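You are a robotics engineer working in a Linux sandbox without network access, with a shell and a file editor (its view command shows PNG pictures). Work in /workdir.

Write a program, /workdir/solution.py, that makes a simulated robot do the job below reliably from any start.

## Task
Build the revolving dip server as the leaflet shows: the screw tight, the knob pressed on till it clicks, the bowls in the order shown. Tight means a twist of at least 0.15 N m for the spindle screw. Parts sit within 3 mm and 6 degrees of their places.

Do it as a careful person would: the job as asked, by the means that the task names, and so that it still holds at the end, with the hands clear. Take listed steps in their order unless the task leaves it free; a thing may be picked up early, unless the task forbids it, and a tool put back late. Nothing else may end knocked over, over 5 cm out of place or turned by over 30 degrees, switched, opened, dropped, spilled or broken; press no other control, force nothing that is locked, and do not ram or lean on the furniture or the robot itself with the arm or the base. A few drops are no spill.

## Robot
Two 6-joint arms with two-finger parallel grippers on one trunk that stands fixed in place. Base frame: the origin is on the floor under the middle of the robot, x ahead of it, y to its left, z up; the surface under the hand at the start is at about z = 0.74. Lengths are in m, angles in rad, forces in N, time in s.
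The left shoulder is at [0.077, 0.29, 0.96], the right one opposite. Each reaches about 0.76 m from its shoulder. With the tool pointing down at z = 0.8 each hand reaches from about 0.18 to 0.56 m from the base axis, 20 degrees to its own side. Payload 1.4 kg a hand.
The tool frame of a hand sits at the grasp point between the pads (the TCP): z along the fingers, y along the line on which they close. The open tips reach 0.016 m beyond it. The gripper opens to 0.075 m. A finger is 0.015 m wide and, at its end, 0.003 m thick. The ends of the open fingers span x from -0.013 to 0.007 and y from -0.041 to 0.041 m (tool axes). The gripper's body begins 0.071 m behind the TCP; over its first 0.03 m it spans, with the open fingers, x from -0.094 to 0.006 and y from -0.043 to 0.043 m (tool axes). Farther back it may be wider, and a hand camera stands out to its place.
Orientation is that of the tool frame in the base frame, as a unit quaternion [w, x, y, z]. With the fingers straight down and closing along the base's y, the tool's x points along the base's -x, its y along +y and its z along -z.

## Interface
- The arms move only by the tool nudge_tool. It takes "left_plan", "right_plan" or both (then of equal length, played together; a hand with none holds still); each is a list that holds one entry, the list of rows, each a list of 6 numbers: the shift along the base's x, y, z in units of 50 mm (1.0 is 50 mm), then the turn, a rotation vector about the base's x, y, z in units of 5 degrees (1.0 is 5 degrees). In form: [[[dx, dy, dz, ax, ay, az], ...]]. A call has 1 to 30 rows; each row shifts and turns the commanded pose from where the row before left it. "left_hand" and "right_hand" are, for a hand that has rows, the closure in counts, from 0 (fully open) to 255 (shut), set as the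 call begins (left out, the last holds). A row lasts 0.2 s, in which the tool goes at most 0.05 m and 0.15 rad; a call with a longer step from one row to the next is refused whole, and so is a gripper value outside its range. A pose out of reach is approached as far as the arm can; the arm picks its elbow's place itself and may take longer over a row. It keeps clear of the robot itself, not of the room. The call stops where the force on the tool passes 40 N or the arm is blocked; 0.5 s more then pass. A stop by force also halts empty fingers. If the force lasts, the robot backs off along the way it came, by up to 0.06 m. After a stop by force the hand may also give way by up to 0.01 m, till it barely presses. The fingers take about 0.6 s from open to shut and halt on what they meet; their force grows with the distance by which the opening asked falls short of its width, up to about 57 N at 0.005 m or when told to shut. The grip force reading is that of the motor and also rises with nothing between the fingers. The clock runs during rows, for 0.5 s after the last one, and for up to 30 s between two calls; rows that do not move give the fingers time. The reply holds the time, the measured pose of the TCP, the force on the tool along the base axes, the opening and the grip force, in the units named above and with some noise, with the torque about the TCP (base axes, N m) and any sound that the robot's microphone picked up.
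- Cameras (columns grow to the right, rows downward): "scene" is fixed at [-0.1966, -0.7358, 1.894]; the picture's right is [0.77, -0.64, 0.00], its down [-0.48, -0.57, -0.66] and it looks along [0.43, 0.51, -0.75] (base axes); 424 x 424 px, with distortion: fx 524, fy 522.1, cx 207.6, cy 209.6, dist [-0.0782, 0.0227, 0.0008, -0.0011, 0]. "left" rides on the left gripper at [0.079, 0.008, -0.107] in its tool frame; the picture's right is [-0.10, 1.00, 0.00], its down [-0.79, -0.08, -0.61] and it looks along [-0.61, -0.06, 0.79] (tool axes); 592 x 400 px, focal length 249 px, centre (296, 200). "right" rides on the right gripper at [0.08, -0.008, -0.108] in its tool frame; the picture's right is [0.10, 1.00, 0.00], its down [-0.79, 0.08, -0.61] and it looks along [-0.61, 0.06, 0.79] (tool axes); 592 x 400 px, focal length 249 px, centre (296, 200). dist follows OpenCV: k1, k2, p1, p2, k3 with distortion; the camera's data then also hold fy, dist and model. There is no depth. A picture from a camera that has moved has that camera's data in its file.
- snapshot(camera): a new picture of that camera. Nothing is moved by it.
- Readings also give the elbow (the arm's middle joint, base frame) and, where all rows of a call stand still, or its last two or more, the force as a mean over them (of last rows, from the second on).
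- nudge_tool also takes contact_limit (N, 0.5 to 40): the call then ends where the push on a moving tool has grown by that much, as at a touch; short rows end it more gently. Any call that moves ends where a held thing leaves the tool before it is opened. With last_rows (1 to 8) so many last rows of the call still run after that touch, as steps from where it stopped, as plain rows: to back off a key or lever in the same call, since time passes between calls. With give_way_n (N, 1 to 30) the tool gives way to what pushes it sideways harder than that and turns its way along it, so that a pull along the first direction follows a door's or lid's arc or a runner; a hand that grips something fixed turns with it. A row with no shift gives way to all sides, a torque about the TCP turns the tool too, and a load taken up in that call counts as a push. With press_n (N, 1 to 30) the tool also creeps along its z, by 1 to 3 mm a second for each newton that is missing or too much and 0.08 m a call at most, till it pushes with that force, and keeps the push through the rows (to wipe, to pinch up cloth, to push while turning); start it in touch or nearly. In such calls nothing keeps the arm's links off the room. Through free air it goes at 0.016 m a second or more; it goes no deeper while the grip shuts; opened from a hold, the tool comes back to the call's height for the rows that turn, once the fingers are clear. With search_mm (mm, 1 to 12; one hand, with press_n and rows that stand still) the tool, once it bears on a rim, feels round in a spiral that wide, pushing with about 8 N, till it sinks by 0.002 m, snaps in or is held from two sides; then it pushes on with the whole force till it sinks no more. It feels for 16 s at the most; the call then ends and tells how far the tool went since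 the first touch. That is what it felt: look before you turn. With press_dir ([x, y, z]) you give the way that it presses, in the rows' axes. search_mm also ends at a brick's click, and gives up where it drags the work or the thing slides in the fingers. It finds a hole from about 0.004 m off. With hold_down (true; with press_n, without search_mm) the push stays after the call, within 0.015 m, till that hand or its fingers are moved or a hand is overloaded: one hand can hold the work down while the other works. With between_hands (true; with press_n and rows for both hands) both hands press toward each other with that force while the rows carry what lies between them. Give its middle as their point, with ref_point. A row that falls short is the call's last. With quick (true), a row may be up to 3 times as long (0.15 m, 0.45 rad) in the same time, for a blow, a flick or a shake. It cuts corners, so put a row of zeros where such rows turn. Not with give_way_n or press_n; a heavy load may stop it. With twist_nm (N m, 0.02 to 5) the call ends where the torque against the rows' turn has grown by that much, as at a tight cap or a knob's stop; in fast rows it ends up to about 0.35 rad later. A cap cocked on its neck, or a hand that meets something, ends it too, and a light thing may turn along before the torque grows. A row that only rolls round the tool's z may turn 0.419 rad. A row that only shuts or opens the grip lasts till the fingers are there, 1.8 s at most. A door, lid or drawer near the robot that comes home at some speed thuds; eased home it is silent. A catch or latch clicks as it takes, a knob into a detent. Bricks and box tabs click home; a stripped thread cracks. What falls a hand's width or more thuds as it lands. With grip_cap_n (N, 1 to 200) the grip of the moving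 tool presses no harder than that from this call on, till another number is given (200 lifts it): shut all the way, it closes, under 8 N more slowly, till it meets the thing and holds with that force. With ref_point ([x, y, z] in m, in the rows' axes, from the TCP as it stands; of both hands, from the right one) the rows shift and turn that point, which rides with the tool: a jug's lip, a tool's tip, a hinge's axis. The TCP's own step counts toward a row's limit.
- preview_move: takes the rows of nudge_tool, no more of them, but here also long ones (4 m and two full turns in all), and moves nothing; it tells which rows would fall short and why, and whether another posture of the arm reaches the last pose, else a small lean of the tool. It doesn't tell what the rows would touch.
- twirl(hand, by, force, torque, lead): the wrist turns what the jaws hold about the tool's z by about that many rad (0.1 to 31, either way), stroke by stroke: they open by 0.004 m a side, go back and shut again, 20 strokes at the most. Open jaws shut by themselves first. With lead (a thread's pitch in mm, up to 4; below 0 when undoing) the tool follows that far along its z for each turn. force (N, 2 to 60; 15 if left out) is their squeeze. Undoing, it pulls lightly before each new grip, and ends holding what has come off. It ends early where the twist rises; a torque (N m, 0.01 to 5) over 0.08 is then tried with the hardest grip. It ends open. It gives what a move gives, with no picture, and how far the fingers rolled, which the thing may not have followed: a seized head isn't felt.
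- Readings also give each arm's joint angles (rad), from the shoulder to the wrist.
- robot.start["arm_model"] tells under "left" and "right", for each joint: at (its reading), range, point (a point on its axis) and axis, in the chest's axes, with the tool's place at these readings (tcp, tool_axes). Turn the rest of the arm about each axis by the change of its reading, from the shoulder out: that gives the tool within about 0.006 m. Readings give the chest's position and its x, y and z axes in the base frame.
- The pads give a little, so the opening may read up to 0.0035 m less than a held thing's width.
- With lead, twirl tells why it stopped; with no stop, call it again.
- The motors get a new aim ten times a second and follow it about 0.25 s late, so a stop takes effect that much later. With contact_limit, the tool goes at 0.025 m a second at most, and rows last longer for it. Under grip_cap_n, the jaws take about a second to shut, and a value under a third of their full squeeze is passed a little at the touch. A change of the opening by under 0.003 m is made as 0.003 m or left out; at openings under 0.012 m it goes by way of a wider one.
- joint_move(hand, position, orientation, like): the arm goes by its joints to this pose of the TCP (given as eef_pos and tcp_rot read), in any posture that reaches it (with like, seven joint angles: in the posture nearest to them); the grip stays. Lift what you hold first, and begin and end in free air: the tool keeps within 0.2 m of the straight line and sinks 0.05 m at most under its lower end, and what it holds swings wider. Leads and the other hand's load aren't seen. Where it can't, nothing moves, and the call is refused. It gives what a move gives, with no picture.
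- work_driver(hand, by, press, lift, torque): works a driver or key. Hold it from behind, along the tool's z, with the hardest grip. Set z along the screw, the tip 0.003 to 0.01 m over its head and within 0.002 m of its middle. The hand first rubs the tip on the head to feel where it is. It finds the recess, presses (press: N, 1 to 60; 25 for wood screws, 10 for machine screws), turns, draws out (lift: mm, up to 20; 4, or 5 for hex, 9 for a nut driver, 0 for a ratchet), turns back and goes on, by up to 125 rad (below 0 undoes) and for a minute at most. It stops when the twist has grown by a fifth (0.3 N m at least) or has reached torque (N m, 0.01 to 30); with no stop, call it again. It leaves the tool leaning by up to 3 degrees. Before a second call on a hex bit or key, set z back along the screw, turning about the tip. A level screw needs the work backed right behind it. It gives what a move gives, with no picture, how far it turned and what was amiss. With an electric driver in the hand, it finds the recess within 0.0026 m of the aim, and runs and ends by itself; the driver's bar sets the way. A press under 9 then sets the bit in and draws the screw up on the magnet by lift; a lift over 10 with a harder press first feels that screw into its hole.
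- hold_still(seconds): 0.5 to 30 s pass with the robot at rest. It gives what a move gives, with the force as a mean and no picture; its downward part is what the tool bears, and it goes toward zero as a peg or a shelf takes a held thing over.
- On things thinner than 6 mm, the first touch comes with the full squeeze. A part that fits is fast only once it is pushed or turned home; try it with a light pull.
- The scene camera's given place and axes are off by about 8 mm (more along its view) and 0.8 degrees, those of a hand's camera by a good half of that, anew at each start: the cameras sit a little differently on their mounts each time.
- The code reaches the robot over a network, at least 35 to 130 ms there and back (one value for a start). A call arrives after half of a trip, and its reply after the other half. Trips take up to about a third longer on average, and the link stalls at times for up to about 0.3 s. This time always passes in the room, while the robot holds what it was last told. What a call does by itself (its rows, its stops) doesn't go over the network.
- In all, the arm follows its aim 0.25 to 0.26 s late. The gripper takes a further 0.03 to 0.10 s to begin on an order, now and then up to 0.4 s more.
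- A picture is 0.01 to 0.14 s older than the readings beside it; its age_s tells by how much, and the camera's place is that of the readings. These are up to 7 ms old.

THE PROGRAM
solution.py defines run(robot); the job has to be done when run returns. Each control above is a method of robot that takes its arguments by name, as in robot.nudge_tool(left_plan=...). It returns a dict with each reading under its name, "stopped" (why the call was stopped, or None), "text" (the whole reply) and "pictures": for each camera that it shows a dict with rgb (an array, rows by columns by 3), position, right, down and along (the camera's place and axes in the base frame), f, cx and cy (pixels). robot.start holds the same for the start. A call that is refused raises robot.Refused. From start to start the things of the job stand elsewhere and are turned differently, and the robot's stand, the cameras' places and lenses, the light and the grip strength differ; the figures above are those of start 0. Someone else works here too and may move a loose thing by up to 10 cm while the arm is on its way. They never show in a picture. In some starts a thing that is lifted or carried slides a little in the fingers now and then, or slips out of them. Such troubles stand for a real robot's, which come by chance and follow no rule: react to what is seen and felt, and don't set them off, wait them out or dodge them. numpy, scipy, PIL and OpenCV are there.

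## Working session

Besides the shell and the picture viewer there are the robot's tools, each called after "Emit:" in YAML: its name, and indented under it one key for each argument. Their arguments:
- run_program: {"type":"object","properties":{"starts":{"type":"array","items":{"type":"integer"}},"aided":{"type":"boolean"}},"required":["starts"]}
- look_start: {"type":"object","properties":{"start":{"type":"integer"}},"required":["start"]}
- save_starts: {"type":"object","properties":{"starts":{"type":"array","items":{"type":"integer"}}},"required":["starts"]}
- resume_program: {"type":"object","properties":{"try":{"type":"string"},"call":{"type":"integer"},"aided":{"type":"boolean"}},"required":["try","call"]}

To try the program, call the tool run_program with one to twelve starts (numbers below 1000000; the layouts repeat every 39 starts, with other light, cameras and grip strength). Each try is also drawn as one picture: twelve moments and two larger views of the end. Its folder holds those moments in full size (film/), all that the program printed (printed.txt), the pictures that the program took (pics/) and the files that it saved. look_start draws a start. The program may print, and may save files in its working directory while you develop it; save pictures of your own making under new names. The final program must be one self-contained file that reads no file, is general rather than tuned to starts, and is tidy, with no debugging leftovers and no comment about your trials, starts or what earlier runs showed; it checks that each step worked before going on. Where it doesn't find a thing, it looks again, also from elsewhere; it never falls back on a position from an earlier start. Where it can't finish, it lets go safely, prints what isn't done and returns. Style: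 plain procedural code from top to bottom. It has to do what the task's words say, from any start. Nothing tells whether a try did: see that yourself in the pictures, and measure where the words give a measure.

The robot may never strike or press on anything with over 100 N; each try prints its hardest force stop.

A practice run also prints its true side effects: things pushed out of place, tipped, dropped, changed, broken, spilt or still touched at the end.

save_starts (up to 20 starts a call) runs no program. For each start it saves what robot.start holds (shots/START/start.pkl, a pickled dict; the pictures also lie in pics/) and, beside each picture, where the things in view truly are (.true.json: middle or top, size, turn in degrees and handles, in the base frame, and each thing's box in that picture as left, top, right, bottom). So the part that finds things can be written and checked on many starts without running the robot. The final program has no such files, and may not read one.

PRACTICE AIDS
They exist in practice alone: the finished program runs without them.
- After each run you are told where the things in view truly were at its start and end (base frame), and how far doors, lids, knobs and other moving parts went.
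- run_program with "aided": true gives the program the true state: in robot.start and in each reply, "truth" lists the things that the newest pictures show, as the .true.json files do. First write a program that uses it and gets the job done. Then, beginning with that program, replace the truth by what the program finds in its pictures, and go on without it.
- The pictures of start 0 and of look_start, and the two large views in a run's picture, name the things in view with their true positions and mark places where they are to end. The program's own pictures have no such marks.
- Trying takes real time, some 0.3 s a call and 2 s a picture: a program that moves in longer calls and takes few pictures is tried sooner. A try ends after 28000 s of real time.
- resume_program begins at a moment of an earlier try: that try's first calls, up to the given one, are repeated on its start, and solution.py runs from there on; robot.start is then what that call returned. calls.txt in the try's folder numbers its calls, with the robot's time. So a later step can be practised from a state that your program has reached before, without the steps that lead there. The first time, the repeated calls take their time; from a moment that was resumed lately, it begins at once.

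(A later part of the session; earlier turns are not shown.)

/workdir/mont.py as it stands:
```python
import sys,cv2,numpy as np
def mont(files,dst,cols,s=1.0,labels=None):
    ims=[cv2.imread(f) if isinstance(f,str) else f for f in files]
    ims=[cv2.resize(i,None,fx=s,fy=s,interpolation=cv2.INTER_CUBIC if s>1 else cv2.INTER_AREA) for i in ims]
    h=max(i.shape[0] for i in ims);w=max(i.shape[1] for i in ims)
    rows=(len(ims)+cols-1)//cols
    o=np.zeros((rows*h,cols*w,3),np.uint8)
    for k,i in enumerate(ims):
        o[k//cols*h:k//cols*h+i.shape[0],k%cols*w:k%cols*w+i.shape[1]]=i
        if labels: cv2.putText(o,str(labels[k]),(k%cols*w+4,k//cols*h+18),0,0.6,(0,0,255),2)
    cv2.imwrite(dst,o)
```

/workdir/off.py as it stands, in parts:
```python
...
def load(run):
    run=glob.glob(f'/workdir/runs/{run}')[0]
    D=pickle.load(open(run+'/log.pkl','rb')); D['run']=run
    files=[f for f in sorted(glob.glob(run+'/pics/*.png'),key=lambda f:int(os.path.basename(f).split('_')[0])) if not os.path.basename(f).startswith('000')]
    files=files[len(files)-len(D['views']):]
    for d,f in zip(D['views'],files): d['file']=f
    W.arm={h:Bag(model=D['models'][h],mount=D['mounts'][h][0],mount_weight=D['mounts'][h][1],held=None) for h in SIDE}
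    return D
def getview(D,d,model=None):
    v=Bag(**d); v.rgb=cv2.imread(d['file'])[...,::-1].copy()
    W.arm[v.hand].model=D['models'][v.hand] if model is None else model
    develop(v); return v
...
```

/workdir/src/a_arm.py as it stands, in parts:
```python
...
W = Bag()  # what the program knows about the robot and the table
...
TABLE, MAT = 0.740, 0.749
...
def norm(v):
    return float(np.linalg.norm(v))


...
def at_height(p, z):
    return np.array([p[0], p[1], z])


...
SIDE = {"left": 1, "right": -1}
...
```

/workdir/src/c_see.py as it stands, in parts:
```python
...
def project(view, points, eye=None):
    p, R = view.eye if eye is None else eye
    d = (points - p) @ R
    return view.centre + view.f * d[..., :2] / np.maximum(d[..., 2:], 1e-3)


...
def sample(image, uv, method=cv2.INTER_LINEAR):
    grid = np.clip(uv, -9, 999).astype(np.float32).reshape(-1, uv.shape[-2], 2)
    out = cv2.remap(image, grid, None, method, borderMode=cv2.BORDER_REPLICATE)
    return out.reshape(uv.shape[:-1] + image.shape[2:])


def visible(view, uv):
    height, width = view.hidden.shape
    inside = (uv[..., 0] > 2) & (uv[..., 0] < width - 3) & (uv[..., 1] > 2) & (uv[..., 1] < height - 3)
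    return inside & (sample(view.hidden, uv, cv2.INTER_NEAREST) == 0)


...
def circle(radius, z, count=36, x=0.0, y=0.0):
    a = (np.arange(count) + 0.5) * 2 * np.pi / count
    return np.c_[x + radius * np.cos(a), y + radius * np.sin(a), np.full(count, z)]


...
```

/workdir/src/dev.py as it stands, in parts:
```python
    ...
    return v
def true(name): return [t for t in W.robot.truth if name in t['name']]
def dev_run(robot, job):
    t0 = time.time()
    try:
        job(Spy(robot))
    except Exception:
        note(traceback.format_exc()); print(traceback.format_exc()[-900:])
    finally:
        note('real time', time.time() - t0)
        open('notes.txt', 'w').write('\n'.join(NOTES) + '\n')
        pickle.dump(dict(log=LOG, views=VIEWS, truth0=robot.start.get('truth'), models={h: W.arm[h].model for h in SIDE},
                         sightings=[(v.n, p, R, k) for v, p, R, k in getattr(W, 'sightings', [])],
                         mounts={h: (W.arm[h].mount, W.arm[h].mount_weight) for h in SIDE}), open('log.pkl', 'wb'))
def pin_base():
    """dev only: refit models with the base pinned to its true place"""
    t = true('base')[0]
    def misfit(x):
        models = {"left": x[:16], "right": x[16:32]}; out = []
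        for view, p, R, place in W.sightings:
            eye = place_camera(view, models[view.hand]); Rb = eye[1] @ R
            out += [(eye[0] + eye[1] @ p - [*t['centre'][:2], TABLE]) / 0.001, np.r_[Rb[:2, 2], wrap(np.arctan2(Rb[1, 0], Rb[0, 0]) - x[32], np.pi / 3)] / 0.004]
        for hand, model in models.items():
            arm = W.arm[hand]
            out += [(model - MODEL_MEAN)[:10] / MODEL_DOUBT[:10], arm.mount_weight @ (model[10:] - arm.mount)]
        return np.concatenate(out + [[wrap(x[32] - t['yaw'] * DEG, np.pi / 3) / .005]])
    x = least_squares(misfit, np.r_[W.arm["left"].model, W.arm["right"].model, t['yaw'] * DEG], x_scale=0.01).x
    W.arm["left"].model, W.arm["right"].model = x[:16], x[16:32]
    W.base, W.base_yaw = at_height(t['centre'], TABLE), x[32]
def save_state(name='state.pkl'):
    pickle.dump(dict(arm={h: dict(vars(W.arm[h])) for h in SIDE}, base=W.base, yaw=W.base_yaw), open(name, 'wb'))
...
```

Emit:
run_program:
  starts: [13,17,21,27,30,31,32,3]
  aided: true

```text
start 13: the program ran to its end; ended at 67 s after 85 calls; force stops 0; side effects: none; picture: runs/017_start13/film.png
truly, at the start (base frame, m): server base middle [0.452, -0.049, 0.772], turned 3.0 degrees; ball glide middle [0.196, 0.203, 0.751], turned 91.0 degrees; ball glide middle [0.242, 0.307, 0.759], turned -90.0 degrees; ball glide middle [0.242, 0.25, 0.759], turned -90.0 degrees; ball glide middle [0.275, 0.173, 0.759], turned 36.0 degrees; ball glide middle [0.222, 0.123, 0.759], turned -72.0 degrees; ball glide middle [0.275, 0.128, 0.759], turned 80.0 degrees; spindle bush middle [0.225, -0.374, 0.772], turned -162.0 degrees; server top middle [0.433, 0.302, 0.765], turned -96.0 degrees; stepped washer middle [0.257, -0.304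, 0.759], turned -91.0 degrees; walnut dip bowl middle [0.321, -0.291, 0.764], turned -28.0 degrees; cherry dip bowl middle [0.505, -0.433, 0.764], turned -91.0 degrees; purpleheart dip bowl middle [0.473, -0.257, 0.764], turned 51.0 degrees; oak dip bowl middle [0.38, -0.466, 0.764], turned 4.0 degrees; padauk dip bowl middle [0.506, -0.343, 0.764], turned -91.0 degrees; spindle screw middle [0.37, -0.371, 0.754], turned -168.0 degrees
truly, at the end (base frame, m): server base middle [0.452, -0.049, 0.772], turned 3.0 degrees; ball glide middle [0.196, 0.203, 0.751], turned 91.0 degrees; ball glide middle [0.242, 0.307, 0.759], turned -90.0 degrees; ball glide middle [0.242, 0.25, 0.759], turned -90.0 degrees; ball glide middle [0.275, 0.173, 0.759], turned 36.0 degrees; ball glide middle [0.222, 0.123, 0.759], turned -72.0 degrees; ball glide middle [0.275, 0.128, 0.759], turned 80.0 degrees; spindle bush middle [0.225, -0.374, 0.772], turned -162.0 degrees; server top middle [0.433, 0.302, 0.765], turned -96.0 degrees; stepped washer middle [0.257, -0.304, 0.759], turned -91.0 degrees; walnut dip bowl middle [0.321, -0.291, 0.764], turned -28.0 degrees; cherry dip bowl middle [0.505, -0.433, 0.764], turned -91.0 degrees; purpleheart dip bowl middle [0.473, -0.257, 0.764], turned 51.0 degrees; oak dip bowl middle [0.38, -0.466, 0.764], turned 4.0 degrees; padauk dip bowl middle [0.506, -0.343, 0.764], turned -91.0 degrees; spindle screw middle [0.37, -0.371, 0.754], turned -168.0 degrees

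start 17: the program ran to its end; ended at 67 s after 81 calls; force stops 0; side effects: none; picture: runs/017_start17/film.png
truly, at the start (base frame, m): server base middle [0.441, 0.047, 0.772], turned -94.0 degrees; ball glide middle [0.276, 0.463, 0.759], turned -164.0 degrees; ball glide middle [0.28, 0.38, 0.759], turned -62.0 degrees; ball glide middle [0.324, 0.353, 0.759], turned -35.0 degrees; ball glide middle [0.449, 0.213, 0.759], turned -100.0 degrees; ball glide middle [0.306, 0.298, 0.759], turned -89.0 degrees; ball glide middle [0.347, 0.232, 0.759], turned -90.0 degrees; spindle bush middle [0.256, -0.076, 0.75], turned 54.0 degrees; server top middle [0.503, 0.367, 0.765], turned 3.0 degrees; stepped washer middle [0.305, -0.21, 0.759], turned -90.0 degrees; walnut dip bowl middle [0.47, -0.245, 0.764], turned -90.0 degrees; cherry dip bowl middle [0.585, -0.325, 0.764], turned -117.0 degrees; purpleheart dip bowl middle [0.479, -0.146, 0.764], turned 90.0 degrees; oak dip bowl middle [0.47, -0.335, 0.764], turned -90.0 degrees; padauk dip bowl middle [0.555, -0.245, 0.764], turned -90.0 degrees; spindle screw middle [0.305, -0.28, 0.762], turned -90.0 degrees
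truly, at the end (base frame, m): server base middle [0.441, 0.047, 0.772], turned -94.0 degrees; ball glide middle [0.276, 0.463, 0.759], turned -164.0 degrees; ball glide middle [0.28, 0.38, 0.759], turned -62.0 degrees; ball glide middle [0.324, 0.353, 0.759], turned -35.0 degrees; ball glide middle [0.449, 0.213, 0.759], turned -100.0 degrees; ball glide middle [0.306, 0.298, 0.759], turned -89.0 degrees; ball glide middle [0.347, 0.232, 0.759], turned -90.0 degrees; spindle bush middle [0.256, -0.076, 0.75], turned 54.0 degrees; server top middle [0.503, 0.367, 0.765], turned 3.0 degrees; stepped washer middle [0.305, -0.21, 0.759], turned -90.0 degrees; walnut dip bowl middle [0.47, -0.245, 0.764], turned -90.0 degrees; cherry dip bowl middle [0.585, -0.325, 0.764], turned -117.0 degrees; purpleheart dip bowl middle [0.479, -0.146, 0.764], turned 90.0 degrees; oak dip bowl middle [0.47, -0.335, 0.764], turned -90.0 degrees; padauk dip bowl middle [0.555, -0.245, 0.764], turned -90.0 degrees; spindle screw middle [0.305, -0.28, 0.762], turned -90.0 degrees

start 21: the program ran to its end; ended at 64 s after 81 calls; force stops 0; side effects: none; picture: runs/017_start21/film.png
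truly, at the start (base frame, m): server base middle [0.528, -0.023, 0.772], turned -83.0 degrees; ball glide middle [0.402, 0.361, 0.759], turned -86.0 degrees; ball glide middle [0.406, 0.303, 0.759], turned -86.0 degrees; ball glide middle [0.439, 0.155, 0.759], turned 99.0 degrees; ball glide middle [0.638, 0.151, 0.759], turned 63.0 degrees; ball glide middle [0.542, 0.141, 0.759], turned 44.0 degrees; ball glide middle [0.495, 0.139, 0.759], turned -20.0 degrees; spindle bush middle [0.371, -0.397, 0.772], turned -149.0 degrees; server top middle [0.6, 0.352, 0.765], turned 151.0 degrees; stepped washer middle [0.405, -0.31, 0.759], turned -90.0 degrees; walnut dip bowl middle [0.646, -0.276, 0.764], turned 2.0 degrees; cherry dip bowl middle [0.669, -0.47, 0.764], turned 176.0 degrees; purpleheart dip bowl middle [0.666, -0.201, 0.764], turned 3.0 degrees; oak dip bowl middle [0.57, -0.435, 0.764], turned -90.0 degrees; padauk dip bowl middle [0.556, -0.332, 0.764], turned 40.0 degrees; spindle screw middle [0.438, -0.356, 0.754], turned -89.0 degrees
truly, at the end (base frame, m): server base middle [0.528, -0.023, 0.772], turned -83.0 degrees; ball glide middle [0.439, 0.155, 0.759], turned 99.0 degrees; ball glide middle [0.638, 0.151, 0.759], turned 63.0 degrees; ball glide middle [0.542, 0.141, 0.759], turned 44.0 degrees; ball glide middle [0.495, 0.139, 0.759], turned -20.0 degrees; spindle bush middle [0.371, -0.397, 0.772], turned -149.0 degrees; server top middle [0.6, 0.352, 0.765], turned 151.0 degrees; stepped washer middle [0.405, -0.31, 0.759], turned -90.0 degrees; walnut dip bowl middle [0.646, -0.276, 0.764], turned 2.0 degrees; cherry dip bowl middle [0.669, -0.47, 0.764], turned 176.0 degrees; purpleheart dip bowl middle [0.666, -0.201,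 0.764], turned 3.0 degrees; oak dip bowl middle [0.57, -0.435, 0.764], turned -90.0 degrees; padauk dip bowl middle [0.556, -0.332, 0.764], turned 40.0 degrees; spindle screw middle [0.438, -0.356, 0.754], turned -89.0 degrees; dome knob middle [0.555, -0.22, 0.77], turned -60.0 degrees; blue tee hex key middle [0.482, -0.39, 0.797], turned -90.0 degrees

start 27: the program ran to its end; ended at 65 s after 81 calls; force stops 0; side effects: none; picture: runs/017_start27/film.png
truly, at the start (base frame, m): server base middle [0.47, 0.109, 0.772], turned -10.0 degrees; ball glide middle [0.436, 0.323, 0.759], turned -39.0 degrees; ball glide middle [0.609, 0.234, 0.751], turned -1.0 degrees; ball glide middle [0.386, 0.517, 0.759], turned 142.0 degrees; ball glide middle [0.509, 0.316, 0.759], turned 16.0 degrees; ball glide middle [0.504, 0.261, 0.759], turned -161.0 degrees; ball glide middle [0.383, 0.288, 0.759], turned -84.0 degrees; spindle bush middle [0.323, -0.085, 0.772], turned -149.0 degrees; server top middle [0.576, 0.51, 0.765], turned 35.0 degrees; stepped washer middle [0.355, -0.16, 0.759], turned -90.0 degrees; walnut dip bowl middle [0.502, -0.214, 0.764], turned -40.0 degrees; cherry dip bowl middle [0.605, -0.285, 0.764], turned -90.0 degrees; purpleheart dip bowl middle [0.61, -0.089, 0.764], turned -172.0 degrees; oak dip bowl middle [0.401, -0.071, 0.764], turned -146.0 degrees; padauk dip bowl middle [0.605, -0.195, 0.764], turned -90.0 degrees; spindle screw middle [0.425, -0.16, 0.754], turned 68.0 degrees
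truly, at the end (base frame, m): server base middle [0.47, 0.109, 0.772], turned -10.0 degrees; ball glide middle [0.436, 0.323, 0.759], turned -39.0 degrees; ball glide middle [0.609, 0.234, 0.751], turned -1.0 degrees; ball glide middle [0.386, 0.517, 0.759], turned 142.0 degrees; ball glide middle [0.509, 0.316, 0.759], turned 16.0 degrees; ball glide middle [0.504, 0.261, 0.759], turned -161.0 degrees; ball glide middle [0.383, 0.288, 0.759], turned -84.0 degrees; spindle bush middle [0.323, -0.085, 0.772], turned -149.0 degrees; server top middle [0.576, 0.51, 0.765], turned 35.0 degrees; stepped washer middle [0.355, -0.16, 0.759], turned -90.0 degrees; walnut dip bowl middle [0.502, -0.214, 0.764], turned -40.0 degrees; cherry dip bowl middle [0.605, -0.285, 0.764], turned -90.0 degrees; purpleheart dip bowl middle [0.61, -0.089, 0.764], turned -172.0 degrees; oak dip bowl middle [0.401, -0.071, 0.764], turned -146.0 degrees; padauk dip bowl middle [0.605, -0.195, 0.764], turned -90.0 degrees; spindle screw middle [0.425, -0.16, 0.754], turned 68.0 degrees

start 30: the program ran to its end; ended at 65 s after 81 calls; force stops 0; side effects: none; picture: runs/017_start30/film.png
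truly, at the start (base frame, m): server base middle [0.476, 0.12, 0.772], turned -9.0 degrees; ball glide middle [0.333, 0.527, 0.759], turned -102.0 degrees; ball glide middle [0.353, 0.432, 0.759], turned -105.0 degrees; ball glide middle [0.339, 0.392, 0.759], turned -89.0 degrees; ball glide middle [0.341, 0.315, 0.759], turned 21.0 degrees; ball glide middle [0.341, 0.277, 0.759], turned -89.0 degrees; ball glide middle [0.396, 0.275, 0.759], turned -89.0 degrees; spindle bush middle [0.294, -0.04, 0.75], turned -119.0 degrees; server top middle [0.574, 0.405, 0.765], turned -90.0 degrees; stepped washer middle [0.355, -0.16, 0.759], turned -90.0 degrees; walnut dip bowl middle [0.537, -0.14, 0.764], turned 176.0 degrees; cherry dip bowl middle [0.354, -0.294, 0.764], turned -127.0 degrees; purpleheart dip bowl middle [0.603, -0.32, 0.764], turned -138.0 degrees; oak dip bowl middle [0.467, -0.326, 0.764], turned -172.0 degrees; padauk dip bowl middle [0.605, -0.195, 0.764], turned -90.0 degrees; spindle screw middle [0.442, -0.129, 0.754], turned 165.0 degrees
truly, at the end (base frame, m): server base middle [0.476, 0.12, 0.772], turned -9.0 degrees; ball glide middle [0.333, 0.527, 0.759], turned -102.0 degrees; ball glide middle [0.353, 0.432, 0.759], turned -105.0 degrees; ball glide middle [0.339, 0.392, 0.759], turned -89.0 degrees; ball glide middle [0.341, 0.315, 0.759], turned 21.0 degrees; ball glide middle [0.341, 0.277, 0.759], turned -89.0 degrees; ball glide middle [0.396, 0.275, 0.759], turned -89.0 degrees; spindle bush middle [0.294, -0.04, 0.75], turned -119.0 degrees; server top middle [0.574, 0.405, 0.765], turned -90.0 degrees; stepped washer middle [0.355, -0.16, 0.759], turned -90.0 degrees; walnut dip bowl middle [0.537, -0.14, 0.764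], turned 176.0 degrees; cherry dip bowl middle [0.354, -0.294, 0.764], turned -127.0 degrees; purpleheart dip bowl middle [0.603, -0.32, 0.764], turned -138.0 degrees; oak dip bowl middle [0.467, -0.326, 0.764], turned -172.0 degrees; padauk dip bowl middle [0.605, -0.195, 0.764], turned -90.0 degrees; spindle screw middle [0.442, -0.129, 0.754], turned 165.0 degrees

start 31: the program ran to its end; ended at 67 s after 81 calls; force stops 0; side effects: none; picture: runs/017_start31/film.png
truly, at the start (base frame, m): server base middle [0.453, 0.054, 0.772], turned -20.0 degrees; ball glide middle [0.303, 0.486, 0.759], turned -92.0 degrees; ball glide middle [0.316, 0.426, 0.759], turned -99.0 degrees; ball glide middle [0.3, 0.371, 0.759], turned -92.0 degrees; ball glide middle [0.509, 0.26, 0.759], turned -29.0 degrees; ball glide middle [0.291, 0.233, 0.759], turned 133.0 degrees; ball glide middle [0.388, 0.267, 0.759], turned 134.0 degrees; spindle bush middle [0.28, -0.322, 0.772], turned 83.0 degrees; server top middle [0.503, 0.463, 0.765], turned 139.0 degrees; stepped washer middle [0.305, -0.21, 0.759], turned -90.0 degrees; walnut dip bowl middle [0.459, -0.219, 0.764], turned -84.0 degrees; cherry dip bowl middle [0.584, -0.365, 0.764], turned -25.0 degrees; purpleheart dip bowl middle [0.585, -0.128, 0.764], turned 143.0 degrees; oak dip bowl middle [0.407, -0.367, 0.764], turned 179.0 degrees; padauk dip bowl middle [0.543, -0.22, 0.764], turned 76.0 degrees; spindle screw middle [0.517, -0.289, 0.754], turned -44.0 degrees
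truly, at the end (base frame, m): server base middle [0.453, 0.054, 0.772], turned -20.0 degrees; ball glide middle [0.316, 0.426, 0.759], turned -99.0 degrees; ball glide middle [0.3, 0.371, 0.759], turned -92.0 degrees; ball glide middle [0.509, 0.26, 0.759], turned -29.0 degrees; ball glide middle [0.291, 0.233, 0.759], turned 133.0 degrees; ball glide middle [0.388, 0.267, 0.759], turned 134.0 degrees; spindle bush middle [0.28, -0.322, 0.772], turned 83.0 degrees; server top middle [0.503, 0.463, 0.765], turned 139.0 degrees; stepped washer middle [0.305, -0.21, 0.759], turned -90.0 degrees; walnut dip bowl middle [0.459, -0.219, 0.764], turned -84.0 degrees; cherry dip bowl middle [0.584, -0.365, 0.764], turned -25.0 degrees; purpleheart dip bowl middle [0.585, -0.128, 0.764], turned 143.0 degrees; oak dip bowl middle [0.407, -0.367, 0.764], turned 179.0 degrees; padauk dip bowl middle [0.543, -0.22, 0.764], turned 76.0 degrees; spindle screw middle [0.517, -0.289, 0.754], turned -44.0 degrees; dome knob middle [0.435, -0.128, 0.77], turned -78.0 degrees

start 32: the program ran to its end; ended at 60 s after 75 calls; force stops 0; side effects: none; picture: runs/017_start32/film.png
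truly, at the start (base frame, m): server base middle [0.511, -0.059, 0.772], turned -9.0 degrees; ball glide middle [0.42, 0.415, 0.751], turned 180.0 degrees; ball glide middle [0.386, 0.345, 0.759], turned -135.0 degrees; ball glide middle [0.376, 0.239, 0.759], turned -30.0 degrees; ball glide middle [0.392, 0.192, 0.759], turned -90.0 degrees; ball glide middle [0.402, 0.114, 0.759], turned -95.0 degrees; ball glide middle [0.418, 0.233, 0.759], turned 35.0 degrees; spindle bush middle [0.386, -0.43, 0.772], turned 3.0 degrees; server top middle [0.568, 0.255, 0.765], turned -90.0 degrees; stepped washer middle [0.405, -0.31, 0.759], turned -90.0 degrees; walnut dip bowl middle [0.563, -0.355, 0.764], turned 83.0 degrees; cherry dip bowl middle [0.655, -0.435, 0.764], turned -90.0 degrees; purpleheart dip bowl middle [0.655, -0.255, 0.764], turned -90.0 degrees; oak dip bowl middle [0.482, -0.479, 0.764], turned -132.0 degrees; padauk dip bowl middle [0.655, -0.345, 0.764], turned -90.0 degrees; spindle screw middle [0.445, -0.278, 0.754], turned -89.0 degrees
truly, at the end (base frame, m): server base middle [0.511, -0.059, 0.772], turned -9.0 degrees; ball glide middle [0.42, 0.415, 0.751], turned 180.0 degrees; ball glide middle [0.392, 0.192, 0.759], turned -90.0 degrees; ball glide middle [0.402, 0.114, 0.759], turned -95.0 degrees; ball glide middle [0.418, 0.233, 0.759], turned 35.0 degrees; spindle bush middle [0.386, -0.43, 0.772], turned 3.0 degrees; server top middle [0.568, 0.255, 0.765], turned -90.0 degrees; stepped washer middle [0.405, -0.31, 0.759], turned -90.0 degrees; walnut dip bowl middle [0.563, -0.355, 0.764], turned 83.0 degrees; cherry dip bowl middle [0.655, -0.435, 0.764], turned -90.0 degrees; purpleheart dip bowl middle [0.655, -0.255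, 0.764], turned -90.0 degrees; oak dip bowl middle [0.482, -0.479, 0.764], turned -132.0 degrees; padauk dip bowl middle [0.655, -0.345, 0.764], turned -90.0 degrees; spindle screw middle [0.445, -0.278, 0.754], turned -89.0 degrees; dome knob middle [0.512, -0.217, 0.77], turned 92.0 degrees; blue tee hex key middle [0.482, -0.39, 0.797], turned -90.0 degrees

start 3: the program ran to its end; ended at 68 s after 81 calls; force stops 0; side effects: none; picture: runs/017_start3/film.png
truly, at the start (base frame, m): server base middle [0.368, 0.091, 0.772], turned 166.0 degrees; ball glide middle [0.223, 0.518, 0.759], turned 36.0 degrees; ball glide middle [0.265, 0.426, 0.759], turned 44.0 degrees; ball glide middle [0.235, 0.383, 0.759], turned 27.0 degrees; ball glide middle [0.242, 0.343, 0.759], turned -90.0 degrees; ball glide middle [0.242, 0.285, 0.759], turned -90.0 degrees; ball glide middle [0.297, 0.282, 0.759], turned -90.0 degrees; spindle bush middle [0.259, -0.072, 0.772], turned -177.0 degrees; server top middle [0.458, 0.486, 0.765], turned 60.0 degrees; stepped washer middle [0.253, -0.174, 0.759], turned -90.0 degrees; walnut dip bowl middle [0.405, -0.191, 0.764], turned -111.0 degrees; cherry dip bowl middle [0.532, -0.31, 0.764], turned 100.0 degrees; purpleheart dip bowl middle [0.503, -0.081, 0.764], turned -68.0 degrees; oak dip bowl middle [0.418, -0.3, 0.764], turned -90.0 degrees; padauk dip bowl middle [0.498, -0.195, 0.764], turned -116.0 degrees; spindle screw middle [0.25, -0.284, 0.754], turned -82.0 degrees
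truly, at the end (base frame, m): server base middle [0.368, 0.091, 0.772], turned 166.0 degrees; ball glide middle [0.223, 0.518, 0.759], turned 36.0 degrees; ball glide middle [0.265, 0.426, 0.759], turned 44.0 degrees; ball glide middle [0.235, 0.383, 0.759], turned 27.0 degrees; ball glide middle [0.242, 0.343, 0.759], turned -90.0 degrees; ball glide middle [0.242, 0.285, 0.759], turned -90.0 degrees; ball glide middle [0.297, 0.282, 0.759], turned -90.0 degrees; spindle bush middle [0.259, -0.072, 0.772], turned -177.0 degrees; server top middle [0.458, 0.486, 0.765], turned 60.0 degrees; stepped washer middle [0.253, -0.174, 0.759], turned -90.0 degrees; walnut dip bowl middle [0.405, -0.191, 0.764], turned -111.0 degrees; cherry dip bowl middle [0.532, -0.31, 0.764], turned 100.0 degrees; purpleheart dip bowl middle [0.503, -0.081, 0.764], turned -68.0 degrees; oak dip bowl middle [0.418, -0.3, 0.764], turned -90.0 degrees; padauk dip bowl middle [0.498, -0.195, 0.764], turned -116.0 degrees; spindle screw middle [0.25, -0.284, 0.754], turned -82.0 degrees
```

```bash
cd /workdir && python3 -c "
from off import *
ims=[]
D=load('017_start21')
ims+=[d['file'] for d in D['views'] if d['tag']=='survey' and d['hand']=='right']
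D=load('017_start32')
ims+=[d['file'] for d in D['views'] if d['tag']=='survey' and d['hand']=='left']
ims=[cv2.imread(f)[:290] for f in ims]
mont(ims,'v/a.png',3,1.0)
"
```

```text
(no output)
```

View /workdir/v/a.png

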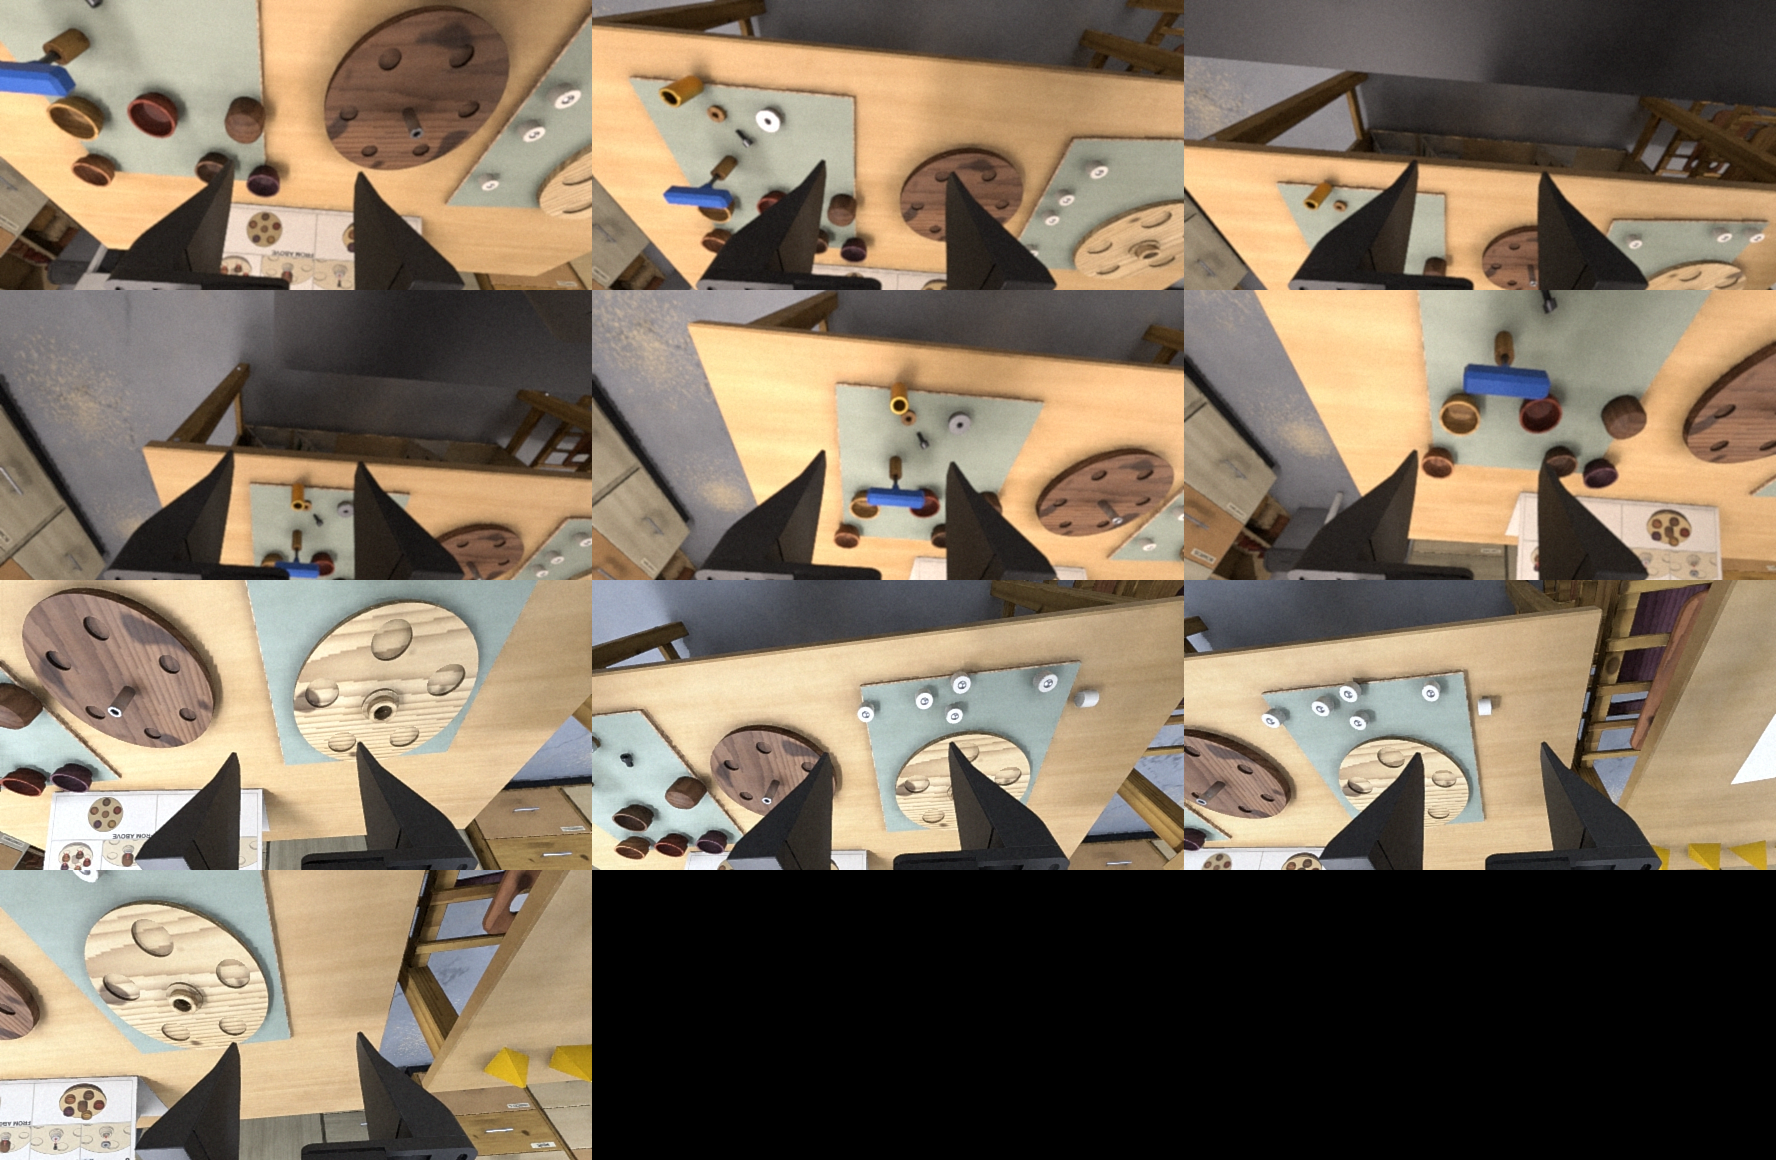

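```bash
cd /workdir && cat >> off.py <<'E'
def world(D):
    """all true things seen in a run (static survey runs), in the program's frame"""
    th={}
    for d in [dict(truth=D['truth0'])]+D['views']:
        for t in d['truth'] or []: th[(t['name'],tuple(np.round(t['centre'],2)))]=t
    return list(th.values())
def pinned(D):
    """models with the base pinned to truth"""
    vs={d['n']:d for d in D['views']}
    W.sightings=[(Bag(**vs[n]),p,R,k) for n,p,R,k in D['sightings']]
    W.robot=Bag(truth=[t for t in world(D) if 'base' in t['name']])
    for h in SIDE: W.arm[h].model=D['models'][h]
    pin_base(); D['models']={h:W.arm[h].model for h in SIDE}; D['base']=W.base; D['yaw']=W.base_yaw
_s=open('/workdir/src/dev.py').read(); exec(_s[_s.index('def true('):_s.index('def dev_run')]); exec(_s[_s.index('def pin_base'):_s.index('def save_state')])
E
cat > t.py <<'E'
from off import *
runs=sorted(os.path.basename(r) for r in glob.glob('runs/017*')+glob.glob('runs/008*'))
out=[]
for r in runs:
    D=load(r); pinned(D); T=world(D)
    for d in D['views']:
        if d['tag'] not in('survey','cal'): continue
        v=getview(D,d); L=np.log(cv2.GaussianBlur(v.rgb.astype(np.float32),(0,0),.8)+4)
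        F=np.dstack([L[...,0]-L[...,1],L[...,2]-L[...,1],L[...,1]])
        xs,ys=np.arange(-.17,.17,.004)+D['base'][0],np.arange(-.4,.4,.004)+D['base'][1]
        g=np.stack(np.broadcast_arrays(xs[:,None],ys[None],MAT),-1); uv=project(v,g); f=sample(F,uv)[visible(v,uv)]
        b=f[(f[:,0]<0)&(f[:,2]>4.3)&(f[:,0]+f[:,1]<-.08)]; t=f[(f[:,0]>.1)&(f[:,1]<-.2)&(f[:,2]>4.6)]
        if len(b)<200 or len(t)<200: continue
        b0,t0=np.median(b,0),np.median(t,0)
        out.append(('board',r,d['hand'],b0,b0,t0)); out.append(('table',r,d['hand'],t0,b0,t0))
        for th in T:
            n=th['name'].split()[0] if 'bowl' in th['name'] else th['name'].split()[-1]; c=np.array(th['centre'])
            if th['tilt']>5: n+='L'; P=c+circle(.003,0.002,12)
            elif n=='glide': P=at_height(c,MAT)+circle(.008,.0166,12)
            elif n=='washer': P=at_height(c,.764)+circle(.009,0,12)
            elif n=='bush': P=c+circle(.005,-.005,12)
            elif n=='knob': P=c+circle(.01,.012,12)
            elif n=='top': P=at_height(c,.762)+circle(.06,0,12)
            elif n=='base': P=at_height(c,.761)+circle(.045,0,12)
            elif n=='key': P=at_height(c,.838)+circle(.004,0,12)
            elif n=='screw': P=at_height(c,.772)+circle(.003,0,12)
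            else: P=at_height(c,.775)+np.vstack([circle(.02,0,24),circle(.014,0,16),circle(.007,0,8)])
            u=project(v,P)
            if visible(v,u).all() and norm(c-v.eye[0])<.42: out.append((n,r,d['hand'],np.median(sample(F,u),0),b0,t0))
pickle.dump(out,open('v/col.pkl','wb'))
for n in sorted({o[0] for o in out}):
    A=np.array([o[3]-(0 if n=='board' else o[4]) for o in out if o[0]==n])
    print('%-12s %3d'%(n,len(A)),*[np.percentile(A[:,k],[2,15,50,85,98]).round(2) for k in range(3)])
E
python3 t.py
```

```text
base         256 [0.27 0.29 0.31 0.33 0.34] [-0.16 -0.14 -0.12 -0.1  -0.09] [-0.78 -0.63 -0.5  -0.38 -0.2 ]
board        424 [-0.1  -0.06 -0.04 -0.01 -0.  ] [-0.16 -0.13 -0.1  -0.05 -0.02] [4.85 5.06 5.19 5.34 5.45]
bush          53 [0.03 0.25 0.38 0.47 0.49] [-1.24 -1.12 -0.97 -0.61 -0.04] [-1.69 -0.81 -0.61 -0.5  -0.06]
bushL         20 [0.14 0.23 0.28 0.3  0.38] [-0.85 -0.73 -0.67 -0.61 -0.34] [-0.73 -0.47 -0.19 -0.11  0.  ]
cherry        36 [0.33 0.39 0.46 0.49 0.5 ] [-0.32 -0.29 -0.26 -0.22 -0.17] [-1.26 -1.08 -0.91 -0.61 -0.37]
glide        411 [0.   0.04 0.06 0.07 0.14] [-0.1   0.02  0.05  0.06  0.08] [-0.24 -0.05  0.12  0.26  0.34]
glideL        14 [0.06 0.08 0.09 0.11 0.22] [-0.19  0.01  0.03  0.04  0.04] [-0.08  0.12  0.24  0.35  0.37]
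key            8 [-0.41 -0.4  -0.32 -0.3  -0.04] [0.08 0.48 0.61 0.67 0.67] [-0.4  -0.37 -0.33 -0.24  0.  ]
knob          91 [0.27 0.29 0.31 0.32 0.34] [-0.16 -0.14 -0.1  -0.08 -0.06] [-0.95 -0.76 -0.61 -0.52 -0.38]
oak           49 [-0.02  0.29  0.35  0.38  0.42] [-0.51 -0.47 -0.4  -0.27  0.43] [-1.4  -1.15 -0.8  -0.56 -0.2 ]
padauk        34 [0.36 0.56 0.68 0.72 0.78] [-0.21 -0.19 -0.14 -0.09 -0.03] [-1.81 -1.68 -1.42 -1.01 -0.48]
purpleheart  100 [0.36 0.38 0.41 0.45 0.49] [0.12 0.14 0.15 0.17 0.18] [-2.03 -1.76 -1.58 -1.38 -1.2 ]
screw          7 [0.   0.   0.05 0.05 0.05] [-0.01 -0.01  0.1   0.12  0.12] [-0.48 -0.29 -0.17 -0.01  0.02]
screwL        50 [-0.15  0.    0.03  0.05  0.29] [-0.11 -0.    0.05  0.09  0.36] [-1.7  -1.3  -0.84 -0.26 -0.02]
table        409 [0.18 0.2  0.22 0.24 0.25] [-0.24 -0.22 -0.2  -0.19 -0.17] [-0.34 -0.11  0.02  0.11  0.28]
top           18 [0.15 0.17 0.19 0.2  0.2 ] [-0.2  -0.18 -0.17 -0.16 -0.15] [-0.18 -0.04  0.02  0.09  0.12]
walnut        57 [0.24 0.31 0.35 0.37 0.43] [-0.26 -0.19 -0.15 -0.13 -0.04] [-1.98 -1.68 -1.4  -0.99 -0.67]
washer        54 [0.   0.02 0.05 0.06 0.07] [0.   0.04 0.09 0.1  0.12] [-0.36 -0.2   0.01  0.22  0.38]
```

```bash
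cd /workdir && cat > t.py <<'E'
from off import *
runs=sorted(os.path.basename(r) for r in glob.glob('runs/017*')+glob.glob('runs/008*'))
C={}
for r in runs:
    D=load(r); pinned(D); T=world(D)
    for d in D['views']:
        v=None
        for th in T:
            if th['tilt']>5:
                v=v or getview(D,d); c=np.array(th['centre']); u=project(v,c[None])
                if visible(v,u)[0] and u[0,1]>15 and 20<u[0,0]<570: C.setdefault(th['name'],[]).append((((c-v.eye[0])@v.eye[1])[2],r,d['file'],u[0]))
ims=[];lab=[]
for n,k in (('spindle screw',12),('ball glide',8),('spindle bush',4)):
    for z,r,f,u in sorted(C[n],key=lambda c:c[0])[:k]:
        h=int(.03*249/z); im=cv2.getRectSubPix(cv2.imread(f),(2*h,2*h),tuple(u)); ims.append(cv2.resize(im,(220,220),interpolation=cv2.INTER_CUBIC)); lab.append('%s %.2f'%(r[9:],z))
mont(ims,'v/a.png',6,1.0,lab)
E
python3 t.py
```

```text
(no output)
```

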